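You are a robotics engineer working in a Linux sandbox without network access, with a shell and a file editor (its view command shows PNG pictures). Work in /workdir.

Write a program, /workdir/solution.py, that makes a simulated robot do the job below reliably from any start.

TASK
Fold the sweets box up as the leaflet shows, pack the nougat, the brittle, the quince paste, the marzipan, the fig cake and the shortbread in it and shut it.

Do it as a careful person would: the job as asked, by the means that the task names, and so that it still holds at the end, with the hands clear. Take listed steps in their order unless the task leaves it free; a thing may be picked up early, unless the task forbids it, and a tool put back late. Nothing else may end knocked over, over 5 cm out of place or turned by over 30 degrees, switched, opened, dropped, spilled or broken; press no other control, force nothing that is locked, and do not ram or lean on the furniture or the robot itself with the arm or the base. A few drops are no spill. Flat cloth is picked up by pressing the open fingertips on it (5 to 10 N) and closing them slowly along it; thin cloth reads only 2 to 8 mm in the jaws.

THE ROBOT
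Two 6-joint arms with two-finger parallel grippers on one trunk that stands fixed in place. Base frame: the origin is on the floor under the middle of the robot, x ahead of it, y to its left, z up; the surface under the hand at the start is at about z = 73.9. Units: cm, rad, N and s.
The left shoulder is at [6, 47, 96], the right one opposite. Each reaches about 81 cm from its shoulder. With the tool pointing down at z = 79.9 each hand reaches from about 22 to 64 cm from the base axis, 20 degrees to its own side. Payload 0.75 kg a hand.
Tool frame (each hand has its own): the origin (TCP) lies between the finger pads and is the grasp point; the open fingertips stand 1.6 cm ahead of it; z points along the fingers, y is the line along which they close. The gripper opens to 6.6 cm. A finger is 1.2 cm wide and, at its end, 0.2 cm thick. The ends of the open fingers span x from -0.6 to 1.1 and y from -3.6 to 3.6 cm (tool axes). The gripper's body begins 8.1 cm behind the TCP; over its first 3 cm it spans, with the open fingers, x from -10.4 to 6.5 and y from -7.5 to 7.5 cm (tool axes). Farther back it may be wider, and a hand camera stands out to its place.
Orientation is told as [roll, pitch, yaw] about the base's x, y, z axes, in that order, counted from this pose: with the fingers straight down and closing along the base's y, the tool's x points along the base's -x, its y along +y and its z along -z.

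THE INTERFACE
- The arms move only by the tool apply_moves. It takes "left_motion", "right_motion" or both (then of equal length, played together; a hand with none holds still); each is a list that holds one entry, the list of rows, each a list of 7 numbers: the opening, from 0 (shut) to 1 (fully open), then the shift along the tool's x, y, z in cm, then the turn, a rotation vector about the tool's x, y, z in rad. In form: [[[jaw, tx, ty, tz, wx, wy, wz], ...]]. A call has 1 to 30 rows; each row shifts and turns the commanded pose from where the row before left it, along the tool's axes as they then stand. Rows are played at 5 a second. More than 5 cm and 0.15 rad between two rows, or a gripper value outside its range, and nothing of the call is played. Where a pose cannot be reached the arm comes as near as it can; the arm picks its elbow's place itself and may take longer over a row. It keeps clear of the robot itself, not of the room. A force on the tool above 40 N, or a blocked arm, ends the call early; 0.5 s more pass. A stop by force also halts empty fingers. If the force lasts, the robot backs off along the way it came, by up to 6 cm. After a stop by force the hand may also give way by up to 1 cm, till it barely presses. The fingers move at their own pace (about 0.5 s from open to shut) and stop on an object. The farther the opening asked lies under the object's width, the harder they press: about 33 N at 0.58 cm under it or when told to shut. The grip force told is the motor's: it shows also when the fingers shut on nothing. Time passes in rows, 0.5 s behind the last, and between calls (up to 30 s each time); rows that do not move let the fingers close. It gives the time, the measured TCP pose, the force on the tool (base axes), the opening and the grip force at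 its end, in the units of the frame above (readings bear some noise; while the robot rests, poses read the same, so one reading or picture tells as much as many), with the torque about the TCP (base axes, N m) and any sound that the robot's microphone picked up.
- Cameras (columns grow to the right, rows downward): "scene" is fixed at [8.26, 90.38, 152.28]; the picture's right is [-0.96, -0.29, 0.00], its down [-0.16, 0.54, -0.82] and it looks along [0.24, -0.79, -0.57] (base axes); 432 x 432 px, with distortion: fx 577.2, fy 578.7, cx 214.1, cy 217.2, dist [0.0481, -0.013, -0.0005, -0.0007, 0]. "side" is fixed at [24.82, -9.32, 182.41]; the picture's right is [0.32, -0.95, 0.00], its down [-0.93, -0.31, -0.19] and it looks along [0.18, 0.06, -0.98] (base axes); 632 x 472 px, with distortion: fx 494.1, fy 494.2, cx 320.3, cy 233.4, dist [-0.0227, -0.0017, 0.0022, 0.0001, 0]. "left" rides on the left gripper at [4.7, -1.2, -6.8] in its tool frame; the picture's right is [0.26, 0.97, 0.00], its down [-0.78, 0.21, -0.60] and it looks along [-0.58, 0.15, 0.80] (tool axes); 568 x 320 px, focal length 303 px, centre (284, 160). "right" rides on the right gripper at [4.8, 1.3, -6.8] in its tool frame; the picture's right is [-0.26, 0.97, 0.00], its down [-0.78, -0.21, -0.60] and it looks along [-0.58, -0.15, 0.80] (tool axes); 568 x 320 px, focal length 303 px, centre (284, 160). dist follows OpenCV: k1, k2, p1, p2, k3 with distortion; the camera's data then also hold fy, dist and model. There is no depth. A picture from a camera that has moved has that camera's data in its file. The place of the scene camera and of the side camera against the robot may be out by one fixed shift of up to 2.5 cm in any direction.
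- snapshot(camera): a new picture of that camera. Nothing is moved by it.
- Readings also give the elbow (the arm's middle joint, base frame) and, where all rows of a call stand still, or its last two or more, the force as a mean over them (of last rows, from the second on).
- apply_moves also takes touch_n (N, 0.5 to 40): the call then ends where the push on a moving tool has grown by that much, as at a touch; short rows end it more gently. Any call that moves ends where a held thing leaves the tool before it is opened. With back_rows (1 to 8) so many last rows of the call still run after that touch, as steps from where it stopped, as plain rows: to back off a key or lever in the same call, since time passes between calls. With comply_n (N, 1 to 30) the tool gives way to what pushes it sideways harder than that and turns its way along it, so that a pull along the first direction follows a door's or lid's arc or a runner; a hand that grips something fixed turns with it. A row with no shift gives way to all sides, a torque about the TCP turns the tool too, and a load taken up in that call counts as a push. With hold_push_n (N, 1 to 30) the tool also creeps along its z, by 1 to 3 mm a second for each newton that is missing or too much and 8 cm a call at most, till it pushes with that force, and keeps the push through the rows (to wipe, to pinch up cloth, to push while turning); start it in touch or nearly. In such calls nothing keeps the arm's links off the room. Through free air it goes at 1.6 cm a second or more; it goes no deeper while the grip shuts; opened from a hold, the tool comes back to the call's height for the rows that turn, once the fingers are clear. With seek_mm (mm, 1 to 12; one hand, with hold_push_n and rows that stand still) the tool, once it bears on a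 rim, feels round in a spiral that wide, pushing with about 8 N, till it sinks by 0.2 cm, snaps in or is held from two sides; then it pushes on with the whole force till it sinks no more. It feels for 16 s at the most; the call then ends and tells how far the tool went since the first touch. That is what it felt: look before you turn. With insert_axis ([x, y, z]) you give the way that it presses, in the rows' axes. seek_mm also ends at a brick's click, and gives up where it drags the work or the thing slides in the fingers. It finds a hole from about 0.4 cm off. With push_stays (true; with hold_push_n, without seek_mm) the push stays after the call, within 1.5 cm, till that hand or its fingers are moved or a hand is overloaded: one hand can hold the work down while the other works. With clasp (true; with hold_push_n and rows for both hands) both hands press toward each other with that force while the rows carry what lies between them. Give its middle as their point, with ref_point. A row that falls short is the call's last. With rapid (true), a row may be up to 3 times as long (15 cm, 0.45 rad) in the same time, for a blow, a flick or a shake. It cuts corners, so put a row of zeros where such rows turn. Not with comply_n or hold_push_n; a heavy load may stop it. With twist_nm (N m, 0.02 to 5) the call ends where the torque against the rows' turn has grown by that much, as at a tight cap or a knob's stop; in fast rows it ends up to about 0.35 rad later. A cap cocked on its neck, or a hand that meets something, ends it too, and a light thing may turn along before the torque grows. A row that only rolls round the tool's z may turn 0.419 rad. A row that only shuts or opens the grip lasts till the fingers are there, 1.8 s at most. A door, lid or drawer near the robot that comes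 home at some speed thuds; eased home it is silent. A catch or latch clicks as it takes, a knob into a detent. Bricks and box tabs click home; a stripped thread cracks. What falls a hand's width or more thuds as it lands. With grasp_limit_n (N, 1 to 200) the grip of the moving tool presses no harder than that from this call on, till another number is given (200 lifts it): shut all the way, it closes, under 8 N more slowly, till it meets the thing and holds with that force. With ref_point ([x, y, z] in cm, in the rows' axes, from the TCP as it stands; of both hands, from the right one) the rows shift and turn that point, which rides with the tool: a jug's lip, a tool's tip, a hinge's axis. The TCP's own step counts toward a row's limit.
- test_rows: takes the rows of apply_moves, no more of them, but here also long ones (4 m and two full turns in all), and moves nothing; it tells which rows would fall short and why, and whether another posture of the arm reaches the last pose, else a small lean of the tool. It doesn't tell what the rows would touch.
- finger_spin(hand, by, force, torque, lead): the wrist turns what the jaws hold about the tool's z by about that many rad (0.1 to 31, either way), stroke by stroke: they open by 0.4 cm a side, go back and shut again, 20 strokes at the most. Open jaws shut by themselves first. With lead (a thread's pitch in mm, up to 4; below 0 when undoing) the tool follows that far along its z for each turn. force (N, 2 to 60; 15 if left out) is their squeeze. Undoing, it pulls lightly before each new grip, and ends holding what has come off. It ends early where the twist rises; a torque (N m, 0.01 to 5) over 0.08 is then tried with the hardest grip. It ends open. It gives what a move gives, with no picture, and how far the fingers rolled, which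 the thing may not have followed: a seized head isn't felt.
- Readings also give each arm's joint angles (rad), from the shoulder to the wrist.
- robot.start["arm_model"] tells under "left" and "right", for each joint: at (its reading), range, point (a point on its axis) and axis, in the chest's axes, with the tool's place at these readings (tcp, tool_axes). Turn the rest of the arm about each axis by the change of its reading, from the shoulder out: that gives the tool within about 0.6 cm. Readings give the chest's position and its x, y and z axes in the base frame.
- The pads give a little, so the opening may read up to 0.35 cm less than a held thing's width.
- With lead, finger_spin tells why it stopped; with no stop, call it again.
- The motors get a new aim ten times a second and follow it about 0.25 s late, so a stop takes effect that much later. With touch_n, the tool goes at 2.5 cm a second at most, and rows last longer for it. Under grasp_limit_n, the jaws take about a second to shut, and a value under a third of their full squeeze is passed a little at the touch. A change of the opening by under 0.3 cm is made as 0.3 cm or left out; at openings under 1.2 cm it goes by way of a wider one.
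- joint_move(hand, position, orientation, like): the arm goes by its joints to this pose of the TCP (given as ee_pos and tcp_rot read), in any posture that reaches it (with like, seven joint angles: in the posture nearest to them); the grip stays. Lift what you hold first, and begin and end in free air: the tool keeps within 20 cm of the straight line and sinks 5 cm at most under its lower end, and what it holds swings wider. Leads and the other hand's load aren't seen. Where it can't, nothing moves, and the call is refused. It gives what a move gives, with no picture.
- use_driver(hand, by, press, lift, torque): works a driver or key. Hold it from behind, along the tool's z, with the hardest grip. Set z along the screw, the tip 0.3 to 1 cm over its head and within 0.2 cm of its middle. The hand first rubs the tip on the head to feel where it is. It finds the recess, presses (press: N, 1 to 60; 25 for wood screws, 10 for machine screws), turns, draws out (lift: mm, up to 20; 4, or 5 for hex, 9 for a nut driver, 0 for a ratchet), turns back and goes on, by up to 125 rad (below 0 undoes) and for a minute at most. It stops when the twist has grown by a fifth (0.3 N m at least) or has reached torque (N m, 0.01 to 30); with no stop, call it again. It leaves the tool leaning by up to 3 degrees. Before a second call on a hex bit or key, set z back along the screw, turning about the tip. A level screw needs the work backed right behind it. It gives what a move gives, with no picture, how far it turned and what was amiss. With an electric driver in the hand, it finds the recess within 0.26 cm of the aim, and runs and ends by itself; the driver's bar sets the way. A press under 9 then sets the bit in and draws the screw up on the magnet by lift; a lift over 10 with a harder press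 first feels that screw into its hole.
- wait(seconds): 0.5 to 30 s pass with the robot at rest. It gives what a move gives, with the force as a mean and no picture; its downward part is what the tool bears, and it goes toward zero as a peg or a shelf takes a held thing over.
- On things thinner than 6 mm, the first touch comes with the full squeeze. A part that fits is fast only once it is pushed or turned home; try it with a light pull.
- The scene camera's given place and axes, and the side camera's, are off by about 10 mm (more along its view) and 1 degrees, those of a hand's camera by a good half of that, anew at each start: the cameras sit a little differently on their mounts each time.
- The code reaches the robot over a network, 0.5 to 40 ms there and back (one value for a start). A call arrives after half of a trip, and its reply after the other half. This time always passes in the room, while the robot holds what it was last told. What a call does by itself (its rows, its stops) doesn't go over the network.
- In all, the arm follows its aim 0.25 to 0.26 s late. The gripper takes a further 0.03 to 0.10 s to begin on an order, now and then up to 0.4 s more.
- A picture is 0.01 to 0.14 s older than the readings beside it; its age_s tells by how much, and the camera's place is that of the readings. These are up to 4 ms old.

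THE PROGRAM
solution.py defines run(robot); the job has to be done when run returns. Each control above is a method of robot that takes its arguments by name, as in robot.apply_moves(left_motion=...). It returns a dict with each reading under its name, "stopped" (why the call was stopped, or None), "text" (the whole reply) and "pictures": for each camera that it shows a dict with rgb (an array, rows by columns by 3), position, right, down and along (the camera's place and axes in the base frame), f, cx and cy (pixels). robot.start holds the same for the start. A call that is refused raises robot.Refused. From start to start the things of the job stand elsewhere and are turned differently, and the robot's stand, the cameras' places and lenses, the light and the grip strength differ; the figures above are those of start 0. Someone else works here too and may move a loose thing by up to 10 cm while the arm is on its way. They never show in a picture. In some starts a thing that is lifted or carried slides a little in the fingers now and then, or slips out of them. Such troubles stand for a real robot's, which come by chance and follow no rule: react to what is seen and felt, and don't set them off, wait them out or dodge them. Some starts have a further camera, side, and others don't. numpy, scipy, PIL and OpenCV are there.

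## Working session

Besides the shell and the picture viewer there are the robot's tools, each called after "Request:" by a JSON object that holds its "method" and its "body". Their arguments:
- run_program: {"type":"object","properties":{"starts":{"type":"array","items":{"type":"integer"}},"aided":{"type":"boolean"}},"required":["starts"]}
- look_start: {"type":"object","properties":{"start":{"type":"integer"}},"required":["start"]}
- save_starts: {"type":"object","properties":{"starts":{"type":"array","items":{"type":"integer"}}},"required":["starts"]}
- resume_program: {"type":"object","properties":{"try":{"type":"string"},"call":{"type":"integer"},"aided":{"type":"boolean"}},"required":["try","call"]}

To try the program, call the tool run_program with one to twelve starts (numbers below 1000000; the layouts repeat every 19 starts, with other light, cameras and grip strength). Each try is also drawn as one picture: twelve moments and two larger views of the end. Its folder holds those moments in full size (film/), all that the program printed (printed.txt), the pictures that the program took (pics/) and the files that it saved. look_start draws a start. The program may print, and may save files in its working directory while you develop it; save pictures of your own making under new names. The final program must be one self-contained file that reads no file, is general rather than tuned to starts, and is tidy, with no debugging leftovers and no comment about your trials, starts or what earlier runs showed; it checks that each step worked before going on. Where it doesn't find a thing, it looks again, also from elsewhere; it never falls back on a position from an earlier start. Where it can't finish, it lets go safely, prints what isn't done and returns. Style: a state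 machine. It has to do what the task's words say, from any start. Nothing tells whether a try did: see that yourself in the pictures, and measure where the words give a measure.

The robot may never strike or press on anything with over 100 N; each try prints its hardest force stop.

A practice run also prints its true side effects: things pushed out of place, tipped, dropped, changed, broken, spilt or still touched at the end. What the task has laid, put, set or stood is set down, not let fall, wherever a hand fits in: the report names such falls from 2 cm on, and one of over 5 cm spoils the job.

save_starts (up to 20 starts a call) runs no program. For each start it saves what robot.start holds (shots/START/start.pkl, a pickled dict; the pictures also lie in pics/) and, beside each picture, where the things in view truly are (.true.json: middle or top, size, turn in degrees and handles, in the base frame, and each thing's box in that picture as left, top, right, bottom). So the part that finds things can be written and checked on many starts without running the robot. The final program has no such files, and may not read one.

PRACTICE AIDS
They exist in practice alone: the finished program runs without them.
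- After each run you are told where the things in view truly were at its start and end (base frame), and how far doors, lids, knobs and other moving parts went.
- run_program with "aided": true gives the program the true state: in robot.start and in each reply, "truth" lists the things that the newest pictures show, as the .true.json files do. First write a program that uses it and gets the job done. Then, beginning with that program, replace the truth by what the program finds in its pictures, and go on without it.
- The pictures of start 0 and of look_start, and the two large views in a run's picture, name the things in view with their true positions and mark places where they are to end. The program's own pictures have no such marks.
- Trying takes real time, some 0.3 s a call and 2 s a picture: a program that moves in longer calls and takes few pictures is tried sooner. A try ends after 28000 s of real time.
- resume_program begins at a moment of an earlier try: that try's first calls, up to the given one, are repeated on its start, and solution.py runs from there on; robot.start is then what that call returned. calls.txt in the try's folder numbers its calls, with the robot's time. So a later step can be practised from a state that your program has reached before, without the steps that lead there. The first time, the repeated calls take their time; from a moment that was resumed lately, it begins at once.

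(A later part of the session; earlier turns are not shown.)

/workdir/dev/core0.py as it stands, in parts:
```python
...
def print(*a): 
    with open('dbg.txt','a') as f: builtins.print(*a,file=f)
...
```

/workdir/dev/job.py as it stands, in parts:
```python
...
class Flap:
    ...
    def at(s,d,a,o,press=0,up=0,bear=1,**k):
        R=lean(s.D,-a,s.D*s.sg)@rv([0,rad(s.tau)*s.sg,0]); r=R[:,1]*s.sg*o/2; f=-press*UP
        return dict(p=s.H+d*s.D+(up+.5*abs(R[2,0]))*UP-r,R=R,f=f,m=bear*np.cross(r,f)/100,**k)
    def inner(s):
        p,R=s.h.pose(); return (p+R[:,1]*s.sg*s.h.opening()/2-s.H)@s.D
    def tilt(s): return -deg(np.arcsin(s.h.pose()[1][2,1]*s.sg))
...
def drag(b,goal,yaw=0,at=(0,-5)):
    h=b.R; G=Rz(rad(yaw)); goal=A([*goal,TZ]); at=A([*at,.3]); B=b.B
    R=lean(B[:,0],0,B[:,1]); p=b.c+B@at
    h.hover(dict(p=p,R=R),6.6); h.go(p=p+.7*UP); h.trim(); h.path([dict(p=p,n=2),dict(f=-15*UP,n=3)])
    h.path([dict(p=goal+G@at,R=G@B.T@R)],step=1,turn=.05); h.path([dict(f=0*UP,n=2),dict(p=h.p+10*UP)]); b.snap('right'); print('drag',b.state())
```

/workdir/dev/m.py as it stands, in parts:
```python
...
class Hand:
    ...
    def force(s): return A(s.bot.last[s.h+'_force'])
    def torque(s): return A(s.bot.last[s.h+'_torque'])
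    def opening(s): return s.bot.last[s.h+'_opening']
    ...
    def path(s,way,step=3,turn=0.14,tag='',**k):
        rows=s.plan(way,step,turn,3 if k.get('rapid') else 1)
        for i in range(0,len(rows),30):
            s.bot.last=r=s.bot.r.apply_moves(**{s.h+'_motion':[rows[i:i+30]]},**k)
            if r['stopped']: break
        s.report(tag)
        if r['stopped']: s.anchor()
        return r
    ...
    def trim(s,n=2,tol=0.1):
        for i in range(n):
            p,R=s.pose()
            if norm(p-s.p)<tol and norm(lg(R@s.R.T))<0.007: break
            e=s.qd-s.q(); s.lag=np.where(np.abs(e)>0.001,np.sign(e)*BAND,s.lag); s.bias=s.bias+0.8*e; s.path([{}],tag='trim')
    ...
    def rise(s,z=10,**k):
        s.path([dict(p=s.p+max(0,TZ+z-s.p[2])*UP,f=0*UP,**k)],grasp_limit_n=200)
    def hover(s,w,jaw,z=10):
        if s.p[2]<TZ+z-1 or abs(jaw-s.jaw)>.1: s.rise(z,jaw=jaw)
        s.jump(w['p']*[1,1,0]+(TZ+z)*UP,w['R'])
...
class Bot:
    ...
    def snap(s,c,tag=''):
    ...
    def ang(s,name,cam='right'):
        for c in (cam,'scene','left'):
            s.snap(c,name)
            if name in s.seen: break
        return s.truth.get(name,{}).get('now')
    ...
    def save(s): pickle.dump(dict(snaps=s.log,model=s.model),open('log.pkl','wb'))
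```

```bash
cd /workdir && ls dev && ls
```

```text
__pycache__
armerr.py
armerr2.py
blankfit.py
camlib.py
core0.py
core1.py
fingerfit.py
job.py
last.sh
m.py
mounts.pkl
servo.py
sheet.py
show.py
steps.py
trueposes.pkl
dev
pics
runs
shots
solution.py
start0
view
```

Request:
{"method": "run_program", "body": {"starts": [17,14], "aided": true}}

```text
start 17: the program ran to its end; ended at 316 s after 222 calls; force stops 3, the hardest at 44 N; side effects: none; picture: runs/030_start17/film.png
truly, at the start (base frame, cm): sweets box middle [41.2, -15.1, 74.0], turned -179.0 degrees; nougat middle [28.4, 10.8, 74.8], turned 5.0 degrees; sweets box inside top [41.2, -15.3, 74.2], turned -179.0 degrees; brittle middle [29.3, 21.3, 74.8], turned -24.0 degrees; quince paste middle [39.0, 9.9, 74.8], turned -4.0 degrees; marzipan middle [40.4, 23.0, 74.8], turned -30.0 degrees; fig cake middle [56.7, 9.2, 74.8], turned 20.0 degrees; shortbread middle [48.5, 11.5, 74.8], turned 36.0 degrees; sweets box inner wall middle [40.9, 3.0, 74.0], turned to 0.0 degrees (shut 90.0, open 0.0); sweets box right side middle [28.6, -15.4, 74.0], turned to 0.0 degrees (shut 90.0, open 0.0); sweets box wall top middle [40.9, 0.3, 74.0], turned to -0.0 degrees (shut 90.0, open 0.0); sweets box right front ear middle [28.4, -2.6, 74.0], turned to -0.0 degrees (shut 90.0, open 0.0); sweets box front wall middle [41.0, -2.5, 74.0], turned to -0.0 degrees (shut 90.0, open 0.0); sweets box right back ear middle [28.8, -27.9, 74.0], turned to 0.0 degrees (shut 90.0, open 0.0); sweets box back wall middle [41.4, -27.8, 74.0], turned to -0.0 degrees (shut 90.0, open 0.0); sweets box left side middle [53.8, -14.9, 74.0], turned to 0.0 degrees (shut 90.0, open 0.0)
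truly, at the end (base frame, cm): sweets box middle [43.0, -24.3, 74.1], turned -170.0 degrees; nougat middle [28.4, 10.8, 74.8], turned 5.0 degrees; sweets box inside top [43.1, -24.5, 74.2], turned -170.0 degrees; brittle middle [29.3, 21.3, 74.8], turned -24.0 degrees; quince paste middle [39.0, 9.9, 74.8], turned -4.0 degrees; marzipan middle [40.4, 23.0, 74.8], turned -30.0 degrees; fig cake middle [56.7, 9.2, 74.8], turned 20.0 degrees; shortbread middle [48.5, 11.5, 74.8], turned 36.0 degrees; sweets box wall top middle [40.5, -9.1, 74.1], turned to 0.2 degrees (shut 90.0, open 0.0); sweets box inner wall middle [40.0, -6.4, 74.1], turned to -0.1 degrees (shut 90.0, open 0.0); sweets box front wall middle [40.9, -11.9, 74.1], turned to -0.0 degrees (shut 90.0, open 0.0); sweets box left front ear middle [53.3, -9.7, 74.1], turned to 0.0 degrees (shut 90.0, open 0.0); sweets box right front ear middle [28.5, -13.9, 74.6], turned to -0.0 degrees (shut 90.0, open 0.0); sweets box left side middle [55.5, -22.3, 74.1], turned to 0.7 degrees (shut 90.0, open 0.0); sweets box right side middle [30.6, -26.4, 74.6], turned to 12.1 degrees (shut 90.0, open 0.0); sweets box back wall middle [45.1, -36.8, 74.0], turned to 0.0 degrees (shut 90.0, open 0.0)
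truly, parts that move: sweets box inner wall turns from 90 (shut) to 0 (open) degrees: 0 at the start, -0.1 to 0.9 on the way, -0.1 at the end; sweets box right side turns from 90 (shut) to 0 (open) degrees: 0 at the start, 0 to 14.3 on the way, 12.1 at the end; sweets box wall top turns from 90 (shut) to 0 (open) degrees: -0 at the start, -0.2 to 0.5 on the way, 0.2 at the end; sweets box right front ear turns from 90 (shut) to 0 (open) degrees: -0 at the start, -0 to -0 on the way, -0 at the end; sweets box front wall turns from 90 (shut) to 0 (open) degrees: -0 at the start, -0.1 to 0.1 on the way, -0 at the end; sweets box right back ear turns from 90 (shut) to 0 (open) degrees: 0 at the start, 0 to 0 on the way, 0 at the end; sweets box back wall turns from 90 (shut) to 0 (open) degrees: -0 at the start, -0.1 to -0 on the way, 0 at the end; sweets box left side turns from 90 (shut) to 0 (open) degrees: 0 at the start, 0 to 1.4 on the way, 0.7 at the end
drag [40.2, -20.5, 74.0] -179.0 0 
drag [40.0, -21.6, 74.0] -179.0 0 
drag [40.0, -21.7, 74.1] -179.0 0 
right side (22, 11, 15, 0) [1.07, -1.01, (5.82, 1.03, -0.91), (None, 1.02, 2.4, 11)] 2.5 [1.1 0.7]
right side (25, 11, 20, 0) [-0.67, (6.16, 1.26, -0.94), (None, 2.06, 14.3, 11)] 11.6 [1.1 0.8]
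left side (22, 11, 15, 0) [-1.13, (6.21, 1.18, -1.07), (None, 1.3, 0.0, 0)] 0.1 [-0.3  0. ]
left side (25, 11, 20, 0) [-1.03, (6.05, 0.98, -0.76), (None, 0.0, 1.4, 1)] 1.4 [-0.5  0. ]
left side (22, 11, 12, 12) [0.8, 0.43, -0.37, (6.08, 1.03, -0.46), (None, 1.79, 0.7, 2)] 0.7 [-0.4  0. ]
right lid wing (22, 11, 15, 12) [0.47, -0.85, (4.9, 1.0, -0.65), (None, 0.19, 0.1, 2)] 0.3 [0.1 0. ]
right lid wing (25, 11, 20, 12) [1.09, -0.65, (5.23, 1.08, -0.66), ('stopped in row 9 (right hand): the force on the tool passed its limit at 43 N (the readings are from after the stop); the commanded pose is now the measured one', 3.79, 40.2, 5)] 18.1 [0.2 0.1]
left lid wing (22, 11, 15, -24) [-0.05, -0.74, (5.55, 1.21, -0.08), (None, 0.0, 0.9, 2)] 0.9 [-0.1  0. ]
left lid wing (25, 11, 20, -24) [0.19, -0.71, (5.63, 1.34, -0.23), (None, 0.0, 0.1, 3)] 0.1 [0. 0.]
left lid wing (22, 11, 12, -24) [0.24, -0.7, (5.6, 1.36, -0.2), (None, 0.0, 1.0, 3)] 1.0 [-0.3  0.2]
lid flap (22, 11, 15, 0) [-0.95, (5.34, 1.37, -0.99), (None, 0.03, 0.1, 9)] 0.1 [0.4 0.2]
lid flap (25, 11, 20, 0) [-0.97, (5.23, 1.23, -0.86), (None, 0.0, 0.3, 11)] 0.3 [0.2 0. ]
lid flap (22, 11, 12, 0) [-1.02, (5.42, 1.4, -1.01), (None, 0.91, 0.1, 8)] 0.1 [0.3 0.6]
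inner wall (22, 11, 15, 0) [-0.86, (5.97, 0.68, -1.04), (None, 1.33, -0.1, 2)] -0.1 [ 0.2 -0.5]
inner wall (25, 11, 20, 0) [-0.95, (5.95, 0.65, -1.16), (None, 0.0, 0.9, 10)] 0.2 [0.  0.1]
inner wall (22, 11, 12, 0) [-1.13, (5.94, 0.65, -0.79), (None, 0.0, -0.1, 8)] -0.1 [ 0.1 -0.2]

start 14: the program ran to its end; ended at 272 s after 200 calls; force stops 3, the hardest at 48 N; side effects: none; picture: runs/030_start14/film.png
truly, at the start (base frame, cm): sweets box middle [40.3, -16.4, 74.0], turned -177.0 degrees; nougat middle [33.1, 10.0, 74.8], turned -15.0 degrees; sweets box inside top [40.3, -16.6, 74.2], turned -177.0 degrees; brittle middle [40.0, 17.1, 74.8], turned -15.0 degrees; quince paste middle [55.3, 8.4, 74.8], turned 10.0 degrees; marzipan middle [50.1, 16.4, 74.8], turned 10.0 degrees; fig cake middle [59.5, 15.9, 74.8], turned -5.0 degrees; shortbread middle [61.7, 25.7, 74.8], turned 34.0 degrees; sweets box front wall middle [39.7, -3.8, 74.0], turned to -0.0 degrees (shut 90.0, open 0.0); sweets box right front ear middle [27.1, -4.3, 74.0], turned to -0.0 degrees (shut 90.0, open 0.0); sweets box wall top middle [39.6, -1.0, 74.0], turned to -0.0 degrees (shut 90.0, open 0.0); sweets box inner wall middle [39.4, 1.7, 74.0], turned to 0.0 degrees (shut 90.0, open 0.0); sweets box right side middle [27.7, -17.1, 74.0], turned to 0.0 degrees (shut 90.0, open 0.0); sweets box left front ear middle [52.3, -3.1, 74.0], turned to -0.0 degrees (shut 90.0, open 0.0); sweets box left side middle [52.9, -15.8, 74.0], turned to 0.0 degrees (shut 90.0, open 0.0); sweets box back wall middle [40.9, -29.0, 74.0], turned to -0.0 degrees (shut 90.0, open 0.0)
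truly, at the end (base frame, cm): sweets box middle [40.8, -22.0, 74.1], turned -177.0 degrees; nougat middle [33.1, 10.0, 74.8], turned -15.0 degrees; sweets box inside top [40.8, -22.2, 74.2], turned -177.0 degrees; brittle middle [40.0, 17.1, 74.8], turned -15.0 degrees; quince paste middle [55.3, 8.4, 74.8], turned 10.0 degrees; marzipan middle [50.1, 16.4, 74.8], turned 10.0 degrees; fig cake middle [59.5, 15.9, 74.8], turned -5.0 degrees; shortbread middle [61.7, 25.7, 74.8], turned 34.0 degrees; sweets box wall top middle [39.9, -6.7, 74.1], turned to 0.4 degrees (shut 90.0, open 0.0); sweets box inner wall middle [39.8, -3.9, 74.1], turned to -0.3 degrees (shut 90.0, open 0.0); sweets box front wall middle [40.1, -9.4, 74.1], turned to -0.0 degrees (shut 90.0, open 0.0); sweets box right front ear middle [27.6, -10.0, 74.9], turned to 0.0 degrees (shut 90.0, open 0.0); sweets box left front ear middle [52.7, -8.6, 74.1], turned to 0.0 degrees (shut 90.0, open 0.0); sweets box right side middle [28.3, -22.7, 74.9], turned to 19.7 degrees (shut 90.0, open 0.0); sweets box left side middle [53.4, -21.4, 74.1], turned to 0.0 degrees (shut 90.0, open 0.0); sweets box back wall middle [41.4, -34.7, 74.1], turned to 0.0 degrees (shut 90.0, open 0.0)
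truly, parts that move: sweets box front wall turns from 90 (shut) to 0 (open) degrees: -0 at the start, -0.1 to 0.2 on the way, -0 at the end; sweets box right front ear turns from 90 (shut) to 0 (open) degrees: -0 at the start, -0 to -0 on the way, 0 at the end; sweets box wall top turns from 90 (shut) to 0 (open) degrees: -0 at the start, -0 to 0.5 on the way, 0.4 at the end; sweets box inner wall turns from 90 (shut) to 0 (open) degrees: 0 at the start, -0.3 to 0 on the way, -0.3 at the end; sweets box right side turns from 90 (shut) to 0 (open) degrees: 0 at the start, 0 to 52.6 on the way, 19.7 at the end; sweets box left front ear turns from 90 (shut) to 0 (open) degrees: -0 at the start, -0 to -0 on the way, 0 at the end; sweets box left side turns from 90 (shut) to 0 (open) degrees: 0 at the start, 0 to 0.1 on the way, 0 at the end; sweets box back wall turns from 90 (shut) to 0 (open) degrees: -0 at the start, -0.1 to 0.1 on the way, 0 at the end
drag [40.2, -20.5, 74.1] -178.0 0 
drag [40.0, -21.7, 74.1] -178.0 0 
drag [40.0, -21.7, 74.1] -178.0 0 
right side (22, 11, 15, 0) [-0.87, (6.25, 1.44, -0.64), (None, 5.49, 52.6, 36)] 22.3 [ 0.8 -0.2]
left side (22, 11, 15, 12) [0.78, -0.64, (6.44, 0.99, -0.28), (None, 0.0, 0.0, 2)] 0.1 [-0.5  0. ]
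left side (25, 11, 20, 12) [0.93, 0.24, -0.86, (6.12, 1.12, -0.86), (None, 0.59, 0.0, 3)] 0.1 [-0.7  0. ]
left side (22, 11, 12, 12) [0.84, 0.17, -0.76, (6.14, 1.21, -0.59), (None, 2.17, 0.0, 4)] 0.0 [-0.5 -0.1]
right lid wing (22, 11, 15, 12) [0.12, -0.35, (5.05, 0.72, -0.35), (None, 2.6, 13.1, 9)] 13.1 [0. 0.]
left lid wing (22, 11, 15, -24) [-0.01, -0.73, (5.66, 1.33, -0.54), (None, 0.0, 1.0, 6)] 1.0 [-0.2  0.1]
left lid wing (25, 11, 20, -24) [-0.09, -0.81, (5.91, 1.44, -0.86), (None, 0.06, 0.5, 1)] 0.5 [-0.1  0.1]
left lid wing (22, 11, 12, -24) [-0.09, -0.7, (5.47, 1.18, -0.62), (None, 1.29, 1.3, 14)] 1.3 [-0.1  0.1]
lid flap (22, 11, 15, 0) [-0.54, (5.11, 1.29, -0.78), (None, 0.15, 0.2, 2)] 0.2 [0.3 0.5]
lid flap (25, 11, 20, 0) [-1.19, (5.24, 1.23, -0.18), (None, 0.0, 0.0, 4)] 0.1 [0.2 0.4]
lid flap (22, 11, 12, 0) [-0.72, (5.17, 1.34, -0.91), (None, 0.27, 0.1, 4)] 0.1 [0.4 0.5]
inner wall (22, 11, 15, 0) [0.15, -0.81, (6.33, 0.83, -0.62), (None, 3.08, -0.1, 9)] -0.1 [ 0.1 -0.4]
inner wall (25, 11, 20, 0) [0.52, -0.71, (6.25, 0.82, -0.71), (None, 1.39, -0.3, 4)] -0.3 [ 0.1 -0.5]
inner wall (22, 11, 12, 0) [-1.33, (6.0, 0.46, -0.97), (None, 2.96, -0.3, 15)] -0.3 [ 0.  -0.1]
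```

```bash
cd /workdir && python3 -c "
from PIL import Image
import glob,os
W=Image.new('RGB',(432*4,432*3))
for i,s in enumerate([0,1,2,3,4,5,6,7,8,9,14,17]):
    W.paste(Image.open(glob.glob(f'shots/{s}/pics/*scene.png')[0]).resize((432,432)),(432*(i%4),432*(i//4)))
W.save('view/a.png')
"; ls shots/0/pics
```

```text
000_left.json
000_left.png
000_left.true.json
000_right.json
000_right.png
000_right.true.json
000_scene.json
000_scene.png
000_scene.true.json
000_side.json
000_side.png
000_side.true.json
```

View /workdir/view/a.png

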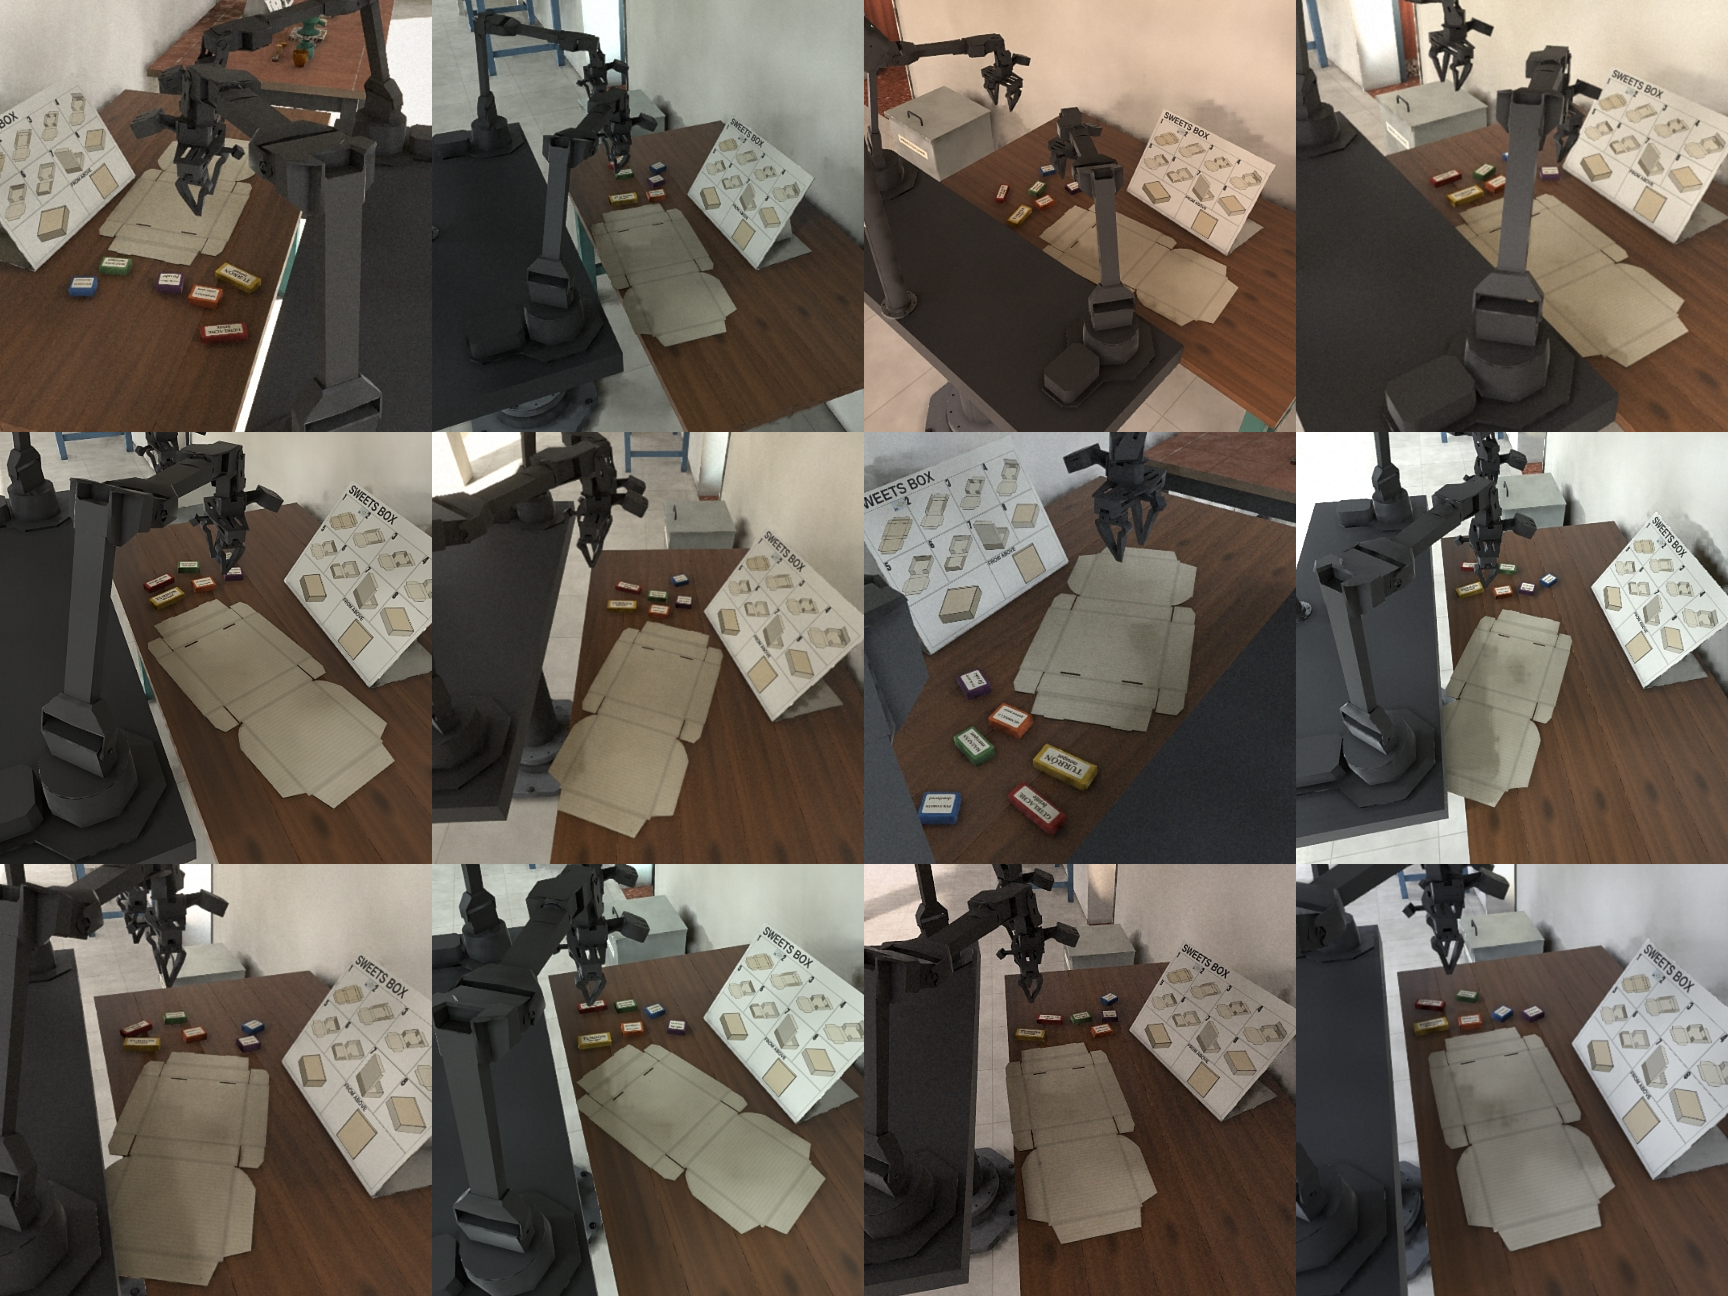

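```bash
cd /workdir && grep -n "" runs/030_start14/dbg.txt | sed -n '30,75p' | cut -c1-150; head -30 runs/030_start14/calls.txt | cut -c1-100
```

```text
30: 28.4 r trim [ 27.8 -22.2  74.4] e [-0.  -0.  -0.1] [-0.  -0.  -0.2] F [-1. -2.  3.] j 6.59 0.0 
31: 30.1 r  [ 28.1 -21.9  74.2] e [0.3 0.2 0.1] [ 0.5 -0.3 -0.9] F [-2. -2. 26.] j 6.57 0.0 
32: 35.6 r  [ 28.2 -21.9  74.1] e [0.3 0.2 0.1] [ 0.8 -0.4 -0.9] F [ 0. -1. 30.] j 6.25 9.9 
33: 37.9 r  [ 29.1 -21.8  76.2] e [-0.2  0.3 -0. ] [-2.  -3.2  2.3] F [-12.  -0.  36.] j 5.49 9.8 
34:     snap 5 right right side [40.1, -21.6, 74.0] -178.0 0 rs=53
35: 39.2 r  [ 29.7 -22.9  75.2] e [ 1.  -0.8 -9.1] [-1.2 -0.3  1. ] F [-1. -2.  0.] j 0.0 14.0 stopped in row 2 (right hand): the held thing left the 
36:     snap 6 right right side [40.9, -21.8, 74.0] -178.0 0 rs=22
37:left side (0.26791806268930435, 1, 12)
38: 40.4 r  [ 30.1 -22.6  84.1] e [0.5 0.3 0.2] [ 0.4 -0.6  0. ] F [ 0. -0. -3.] j 6.59 0.2 
39: 43.4 r jump [ 53.2 -26.4  83.3] e [-0.  -0.  -0.6] [ 0.2 -0.   0.2] F [-7. -3. -0.] j 6.59 0.0 
40: 44.5 r  [ 53.1 -26.4  75.1] e [-0.2 -0.1 -0.5] [0.1 0.1 0.1] F [-0. -1.  2.] j 6.59 0.1 
41: 45.2 r trim [ 53.1 -26.5  75.3] e [-0.2 -0.1 -0.3] [-0.3  0.3 -0.3] F [-0. -0. -3.] j 6.59 0.1 
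42: 45.9 r trim [ 53.2 -26.3  75.5] e [-0.   0.1 -0.1] [0.1 0.3 0. ] F [-1. -0. -3.] j 6.59 0.0 
43: 46.6 r  [ 53.4 -26.2  74.9] e [0.2 0.2 0.3] [ 0.4 -0.2  0.1] F [-5. -3.  1.] j 6.59 0.0 
44: 47.3 r trim [ 53.5 -26.4  74.7] e [0.2 0.  0.1] [ 0.  -0.4  0.2] F [ 1. -1.  2.] j 6.59 0.1 
45: 49.0 r  [ 53.5 -26.2  74.2] e [0.2 0.2 0.1] [ 2.4 -0.1 -3. ] F [-2. -2. 31.] j 6.54 0.0 
46: 49.8 r  [ 53.5 -26.1  74.2] e [0.2 0.2 0. ] [ 3.1 -0.  -2.3] F [ 7.  1. 18.] j 6.55 0.0 
47: 55.3 r  [ 53.4 -26.1  74.2] e [0.2 0.2 0.1] [ 3.1  0.1 -2.1] F [ 2. -2. 18.] j 6.44 10.2 
48: 58.8 r  [ 50.7 -26.6  74.8] e [-1.6 -0.2 -1.6] [ 3.9  3.4 -5.2] F [-1.  0.  2.] j 0.0 21.9 
49:     snap 7 right left side [41.6, -21.7, 74.1] -179.0 0 rs=20 lbe=1
50: 60.7 r  [ 53.3 -26.4  84. ] e [ 0.1 -0.  -0.3] [-0.6  0.1  0.3] F [ 0. -1. -3.] j 6.59 0.0 
51:     snap 8 right left side [41.1, -21.7, 74.1] -179.0 0 rs=20 lbe=1
52:left side (0.2640468760928937, 1, 12)
53: 62.4 r jump [ 53.3 -26.5  83.8] e [-0.  -0.  -0.1] [-0.1  0.   0.1] F [-8. -4.  0.] j 6.59 0.1 
54: 63.5 r  [ 53.7 -26.6  75.6] e [ 0.3 -0.1 -0. ] [-0.3 -0.1  0.5] F [1. 1. 2.] j 6.59 0.1 
55: 64.3 r trim [ 53.3 -26.5  75.3] e [-0.   0.  -0.3] [ 0.1  0.4 -0.4] F [ 7.  4. -4.] j 6.59 0.1 
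56: 65.0 r trim [ 53.2 -26.7  75.3] e [-0.1 -0.2 -0.3] [-0.3 -0.   0.2] F [ 9.  5. -3.] j 6.59 0.1 
57: 65.7 r  [ 53.3 -26.6  74.9] e [-0.1 -0.1  0.3] [-0.2 -0.3  0.3] F [-0. -1.  2.] j 6.59 0.0 
58: 66.4 r trim [ 53.3 -26.4  74.8] e [-0.1  0.1  0.1] [ 0.1 -0.  -0.3] F [-7. -5.  1.] j 6.59 0.0 
59: 68.1 r  [ 53.4 -26.2  74.2] e [0.1 0.3 0.1] [ 2.8 -0.1 -4.5] F [-6. -6. 36.] j 6.37 0.0 
60: 68.8 r  [ 53.4 -26.1  74.2] e [0.  0.4 0. ] [ 3.3  0.1 -4.6] F [-1. -2. 24.] j 6.4 0.1 
61: 69.5 r  [ 53.5 -26.1  74.2] e [0.1 0.4 0. ] [ 3.9  0.2 -3.3] F [ 6. -1. 23.] j 6.59 0.1 
62: 75.1 r  [ 53.3 -26.   74.2] e [-0.1  0.5  0. ] [ 3.8  0.6 -2. ] F [ 3. -2. 25.] j 6.12 10.3 
63: 77.5 r  [ 50.2 -26.4  74.6] e [-1.9  0.1 -1.6] [ 5.5  3.9 -5.8] F [1. 2. 3.] j 0.59 0.0 
64:     snap 9 right left side [41.1, -21.8, 74.0] -179.0 0 rs=20 lbe=1
65: 79.4 r  [ 52.4 -26.6  84.1] e [-0.2 -0.1 -0.2] [-0.   0.3  0. ] F [-0. -0. -2.] j 6.59 0.0 
66:     snap 10 right left side [40.4, -21.8, 74.1] -179.0 0 rs=20 lbe=1
67:left side (0.27580203496927286, 1, 12)
68: 81.1 r jump [ 52.5 -26.4  83.9] e [-0.2  0.1 -0. ] [ 0.   0.1 -0. ] F [-8. -3.  0.] j 6.59 0.1 
69: 82.2 r  [ 52.5 -26.6  75.6] e [-0.1 -0.   0. ] [ 0.1  0.1 -0. ] F [0. 0. 2.] j 6.59 0.0 
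70: 82.9 r trim [ 52.6 -26.6  75.6] e [-0.1 -0.  -0. ] [ 0.2 -0.  -0.3] F [-6. -3.  1.] j 6.59 0.1 
71: 83.7 r  [ 52.9 -26.5  74.8] e [0.2 0.  0.2] [ 0.1 -0.6 -0.1] F [-4. -2.  2.] j 6.59 0.1 
72: 84.4 r trim [ 52.7 -26.5  74.6] e [-0.  0. -0.] [ 0.1  0.  -0.3] F [-2. -1.  1.] j 6.59 0.1 
73: 86.1 r  [ 52.7 -26.4  74.2] e [0.  0.2 0.1] [ 2.3  0.2 -4.3] F [-6. -6. 33.] j 6.4 0.0 
74: 86.8 r  [ 52.7 -26.3  74.2] e [-0.   0.2  0.1] [ 2.7  0.1 -4.3] F [ 2. -2. 20.] j 6.46 0.1 
75: 87.5 r  [ 52.7 -26.3  74.2] e [0.  0.3 0. ] [ 3.1  0.5 -3. ] F [ 6. -1. 20.] j 6.57 0.1 
1 0.1 s snapshot
2 0.1 s snapshot
3 1.4 s joint_move
4 2.6 s apply_moves
5 3.3 s apply_moves
6 4.0 s apply_moves
7 5.5 s apply_moves
8 7.4 s apply_moves
9 9.2 s apply_moves
10 9.2 s snapshot
11 9.9 s joint_move
12 11.1 s apply_moves
13 11.8 s apply_moves
14 13.3 s apply_moves
15 14.4 s apply_moves
16 16.1 s apply_moves
17 16.1 s snapshot
18 16.9 s joint_move
19 18.0 s apply_moves
20 18.7 s apply_moves
21 19.4 s apply_moves
22 21.0 s apply_moves
23 21.9 s apply_moves
24 23.6 s apply_moves
25 23.6 s snapshot
26 25.8 s joint_move
27 26.9 s apply_moves
28 27.6 s apply_moves
29 28.4 s apply_moves
30 30.1 s apply_moves
```

```bash
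cd /workdir && cat >> dev/job.py <<'E'
def crack2(b,name,stages=((6,14,14),(14,20,20),(40,20,24)),P=10,G=10):
    F=Flap(b,name); h=F.h; w=F.w; op=min(6.6,w+1.9); d=op-w-.4; l=-deg(.3/(w+d-.1)); out=[]
    h.hover(F.at(d,l,op),op); h.path([F.at(d,l,op,up=1.5)]); h.trim(); h.path([F.at(d,l,op,up=.5)]); h.trim(1)
    h.path([F.at(d,l,op,n=2),F.at(d,l,op,14,bear=0,n=3)]); tq=lambda:round(h.torque()@F.ax,2); out.append(tq())
    for i in range(4):
        if tq()>-.1: break
        l-=.7; h.path([F.at(d,l,op,14,bear=0)]); out.append(tq())
    for i in range(5):
        if tq()<-.1: break
        l+=.7; h.path([F.at(d,l,op,14,bear=0)]); out.append(tq())
    h.path([F.at(d,l,op,P,bear=0),dict(jaw=0),dict(n=5)],grasp_limit_n=G); o=h.opening(); d=F.inner(); out.append((o,round(o-d-w,2),tq()))
    a0=l; P0=P
    for a1,P1,G1 in stages:
        n=int(np.ceil((a1-a0)/(3 if a1<20 else 5)))
        r=h.path([F.at(d+.005*max(a,0),a,o-.3*max(a,0)/45,min(P1,P0+(P1-P0)*(i+1)/2)) for i,a in enumerate(np.linspace(a0,a1,n+1)[1:])],turn=.149,grasp_limit_n=G1)
        out.append((round(F.tilt()),h.opening(),round(F.inner(),1),round(b.ang(name)),round(h.force()[2]))); a0,P0=a1,P1
        if r['stopped'] or h.opening()<w-.5: out.append((r['stopped'] or '')[28:50]); break
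    a=F.tilt(); d=F.inner(); o=h.opening(); h.jaw=o
    if o>w-.5: h.path([F.at(d,a,o,8),F.at(d,a,min(6.6,o+.8),2,jaw=min(6.6,o+.8))],grasp_limit_n=200)
    h.rise(); h.path([dict(jaw=6.6)])
    c=b.c; a=b.ang(name); print(name,F.tau,*out,'->',a,(b.c-c)[:2]); return a
E
cat > solution.py <<'E'
import sys; sys.path.insert(0,'/workdir/dev')
from job import *
def run(robot):
    b=Bot(robot,17 if abs(robot.start['right_ee_pos'][0]-pickle.load(open('/workdir/shots/17/start.pkl','rb'))['right_ee_pos'][0])<.2 else 14); b.snap('scene'); b.snap('right')
    try:
        for i in range(2):
            if norm(b.c[:2]-[40,-22])>1 or abs(b.B[1,0])>.05: drag(b,(39.5,-22.5))
        for name in ('right side','left side','right lid wing','left lid wing','lid flap','inner wall'):
            for k in range(2):
                if crack2(b,name)>6: break
    finally: b.snap('scene'); b.save()
E
```

```text
(no output)
```

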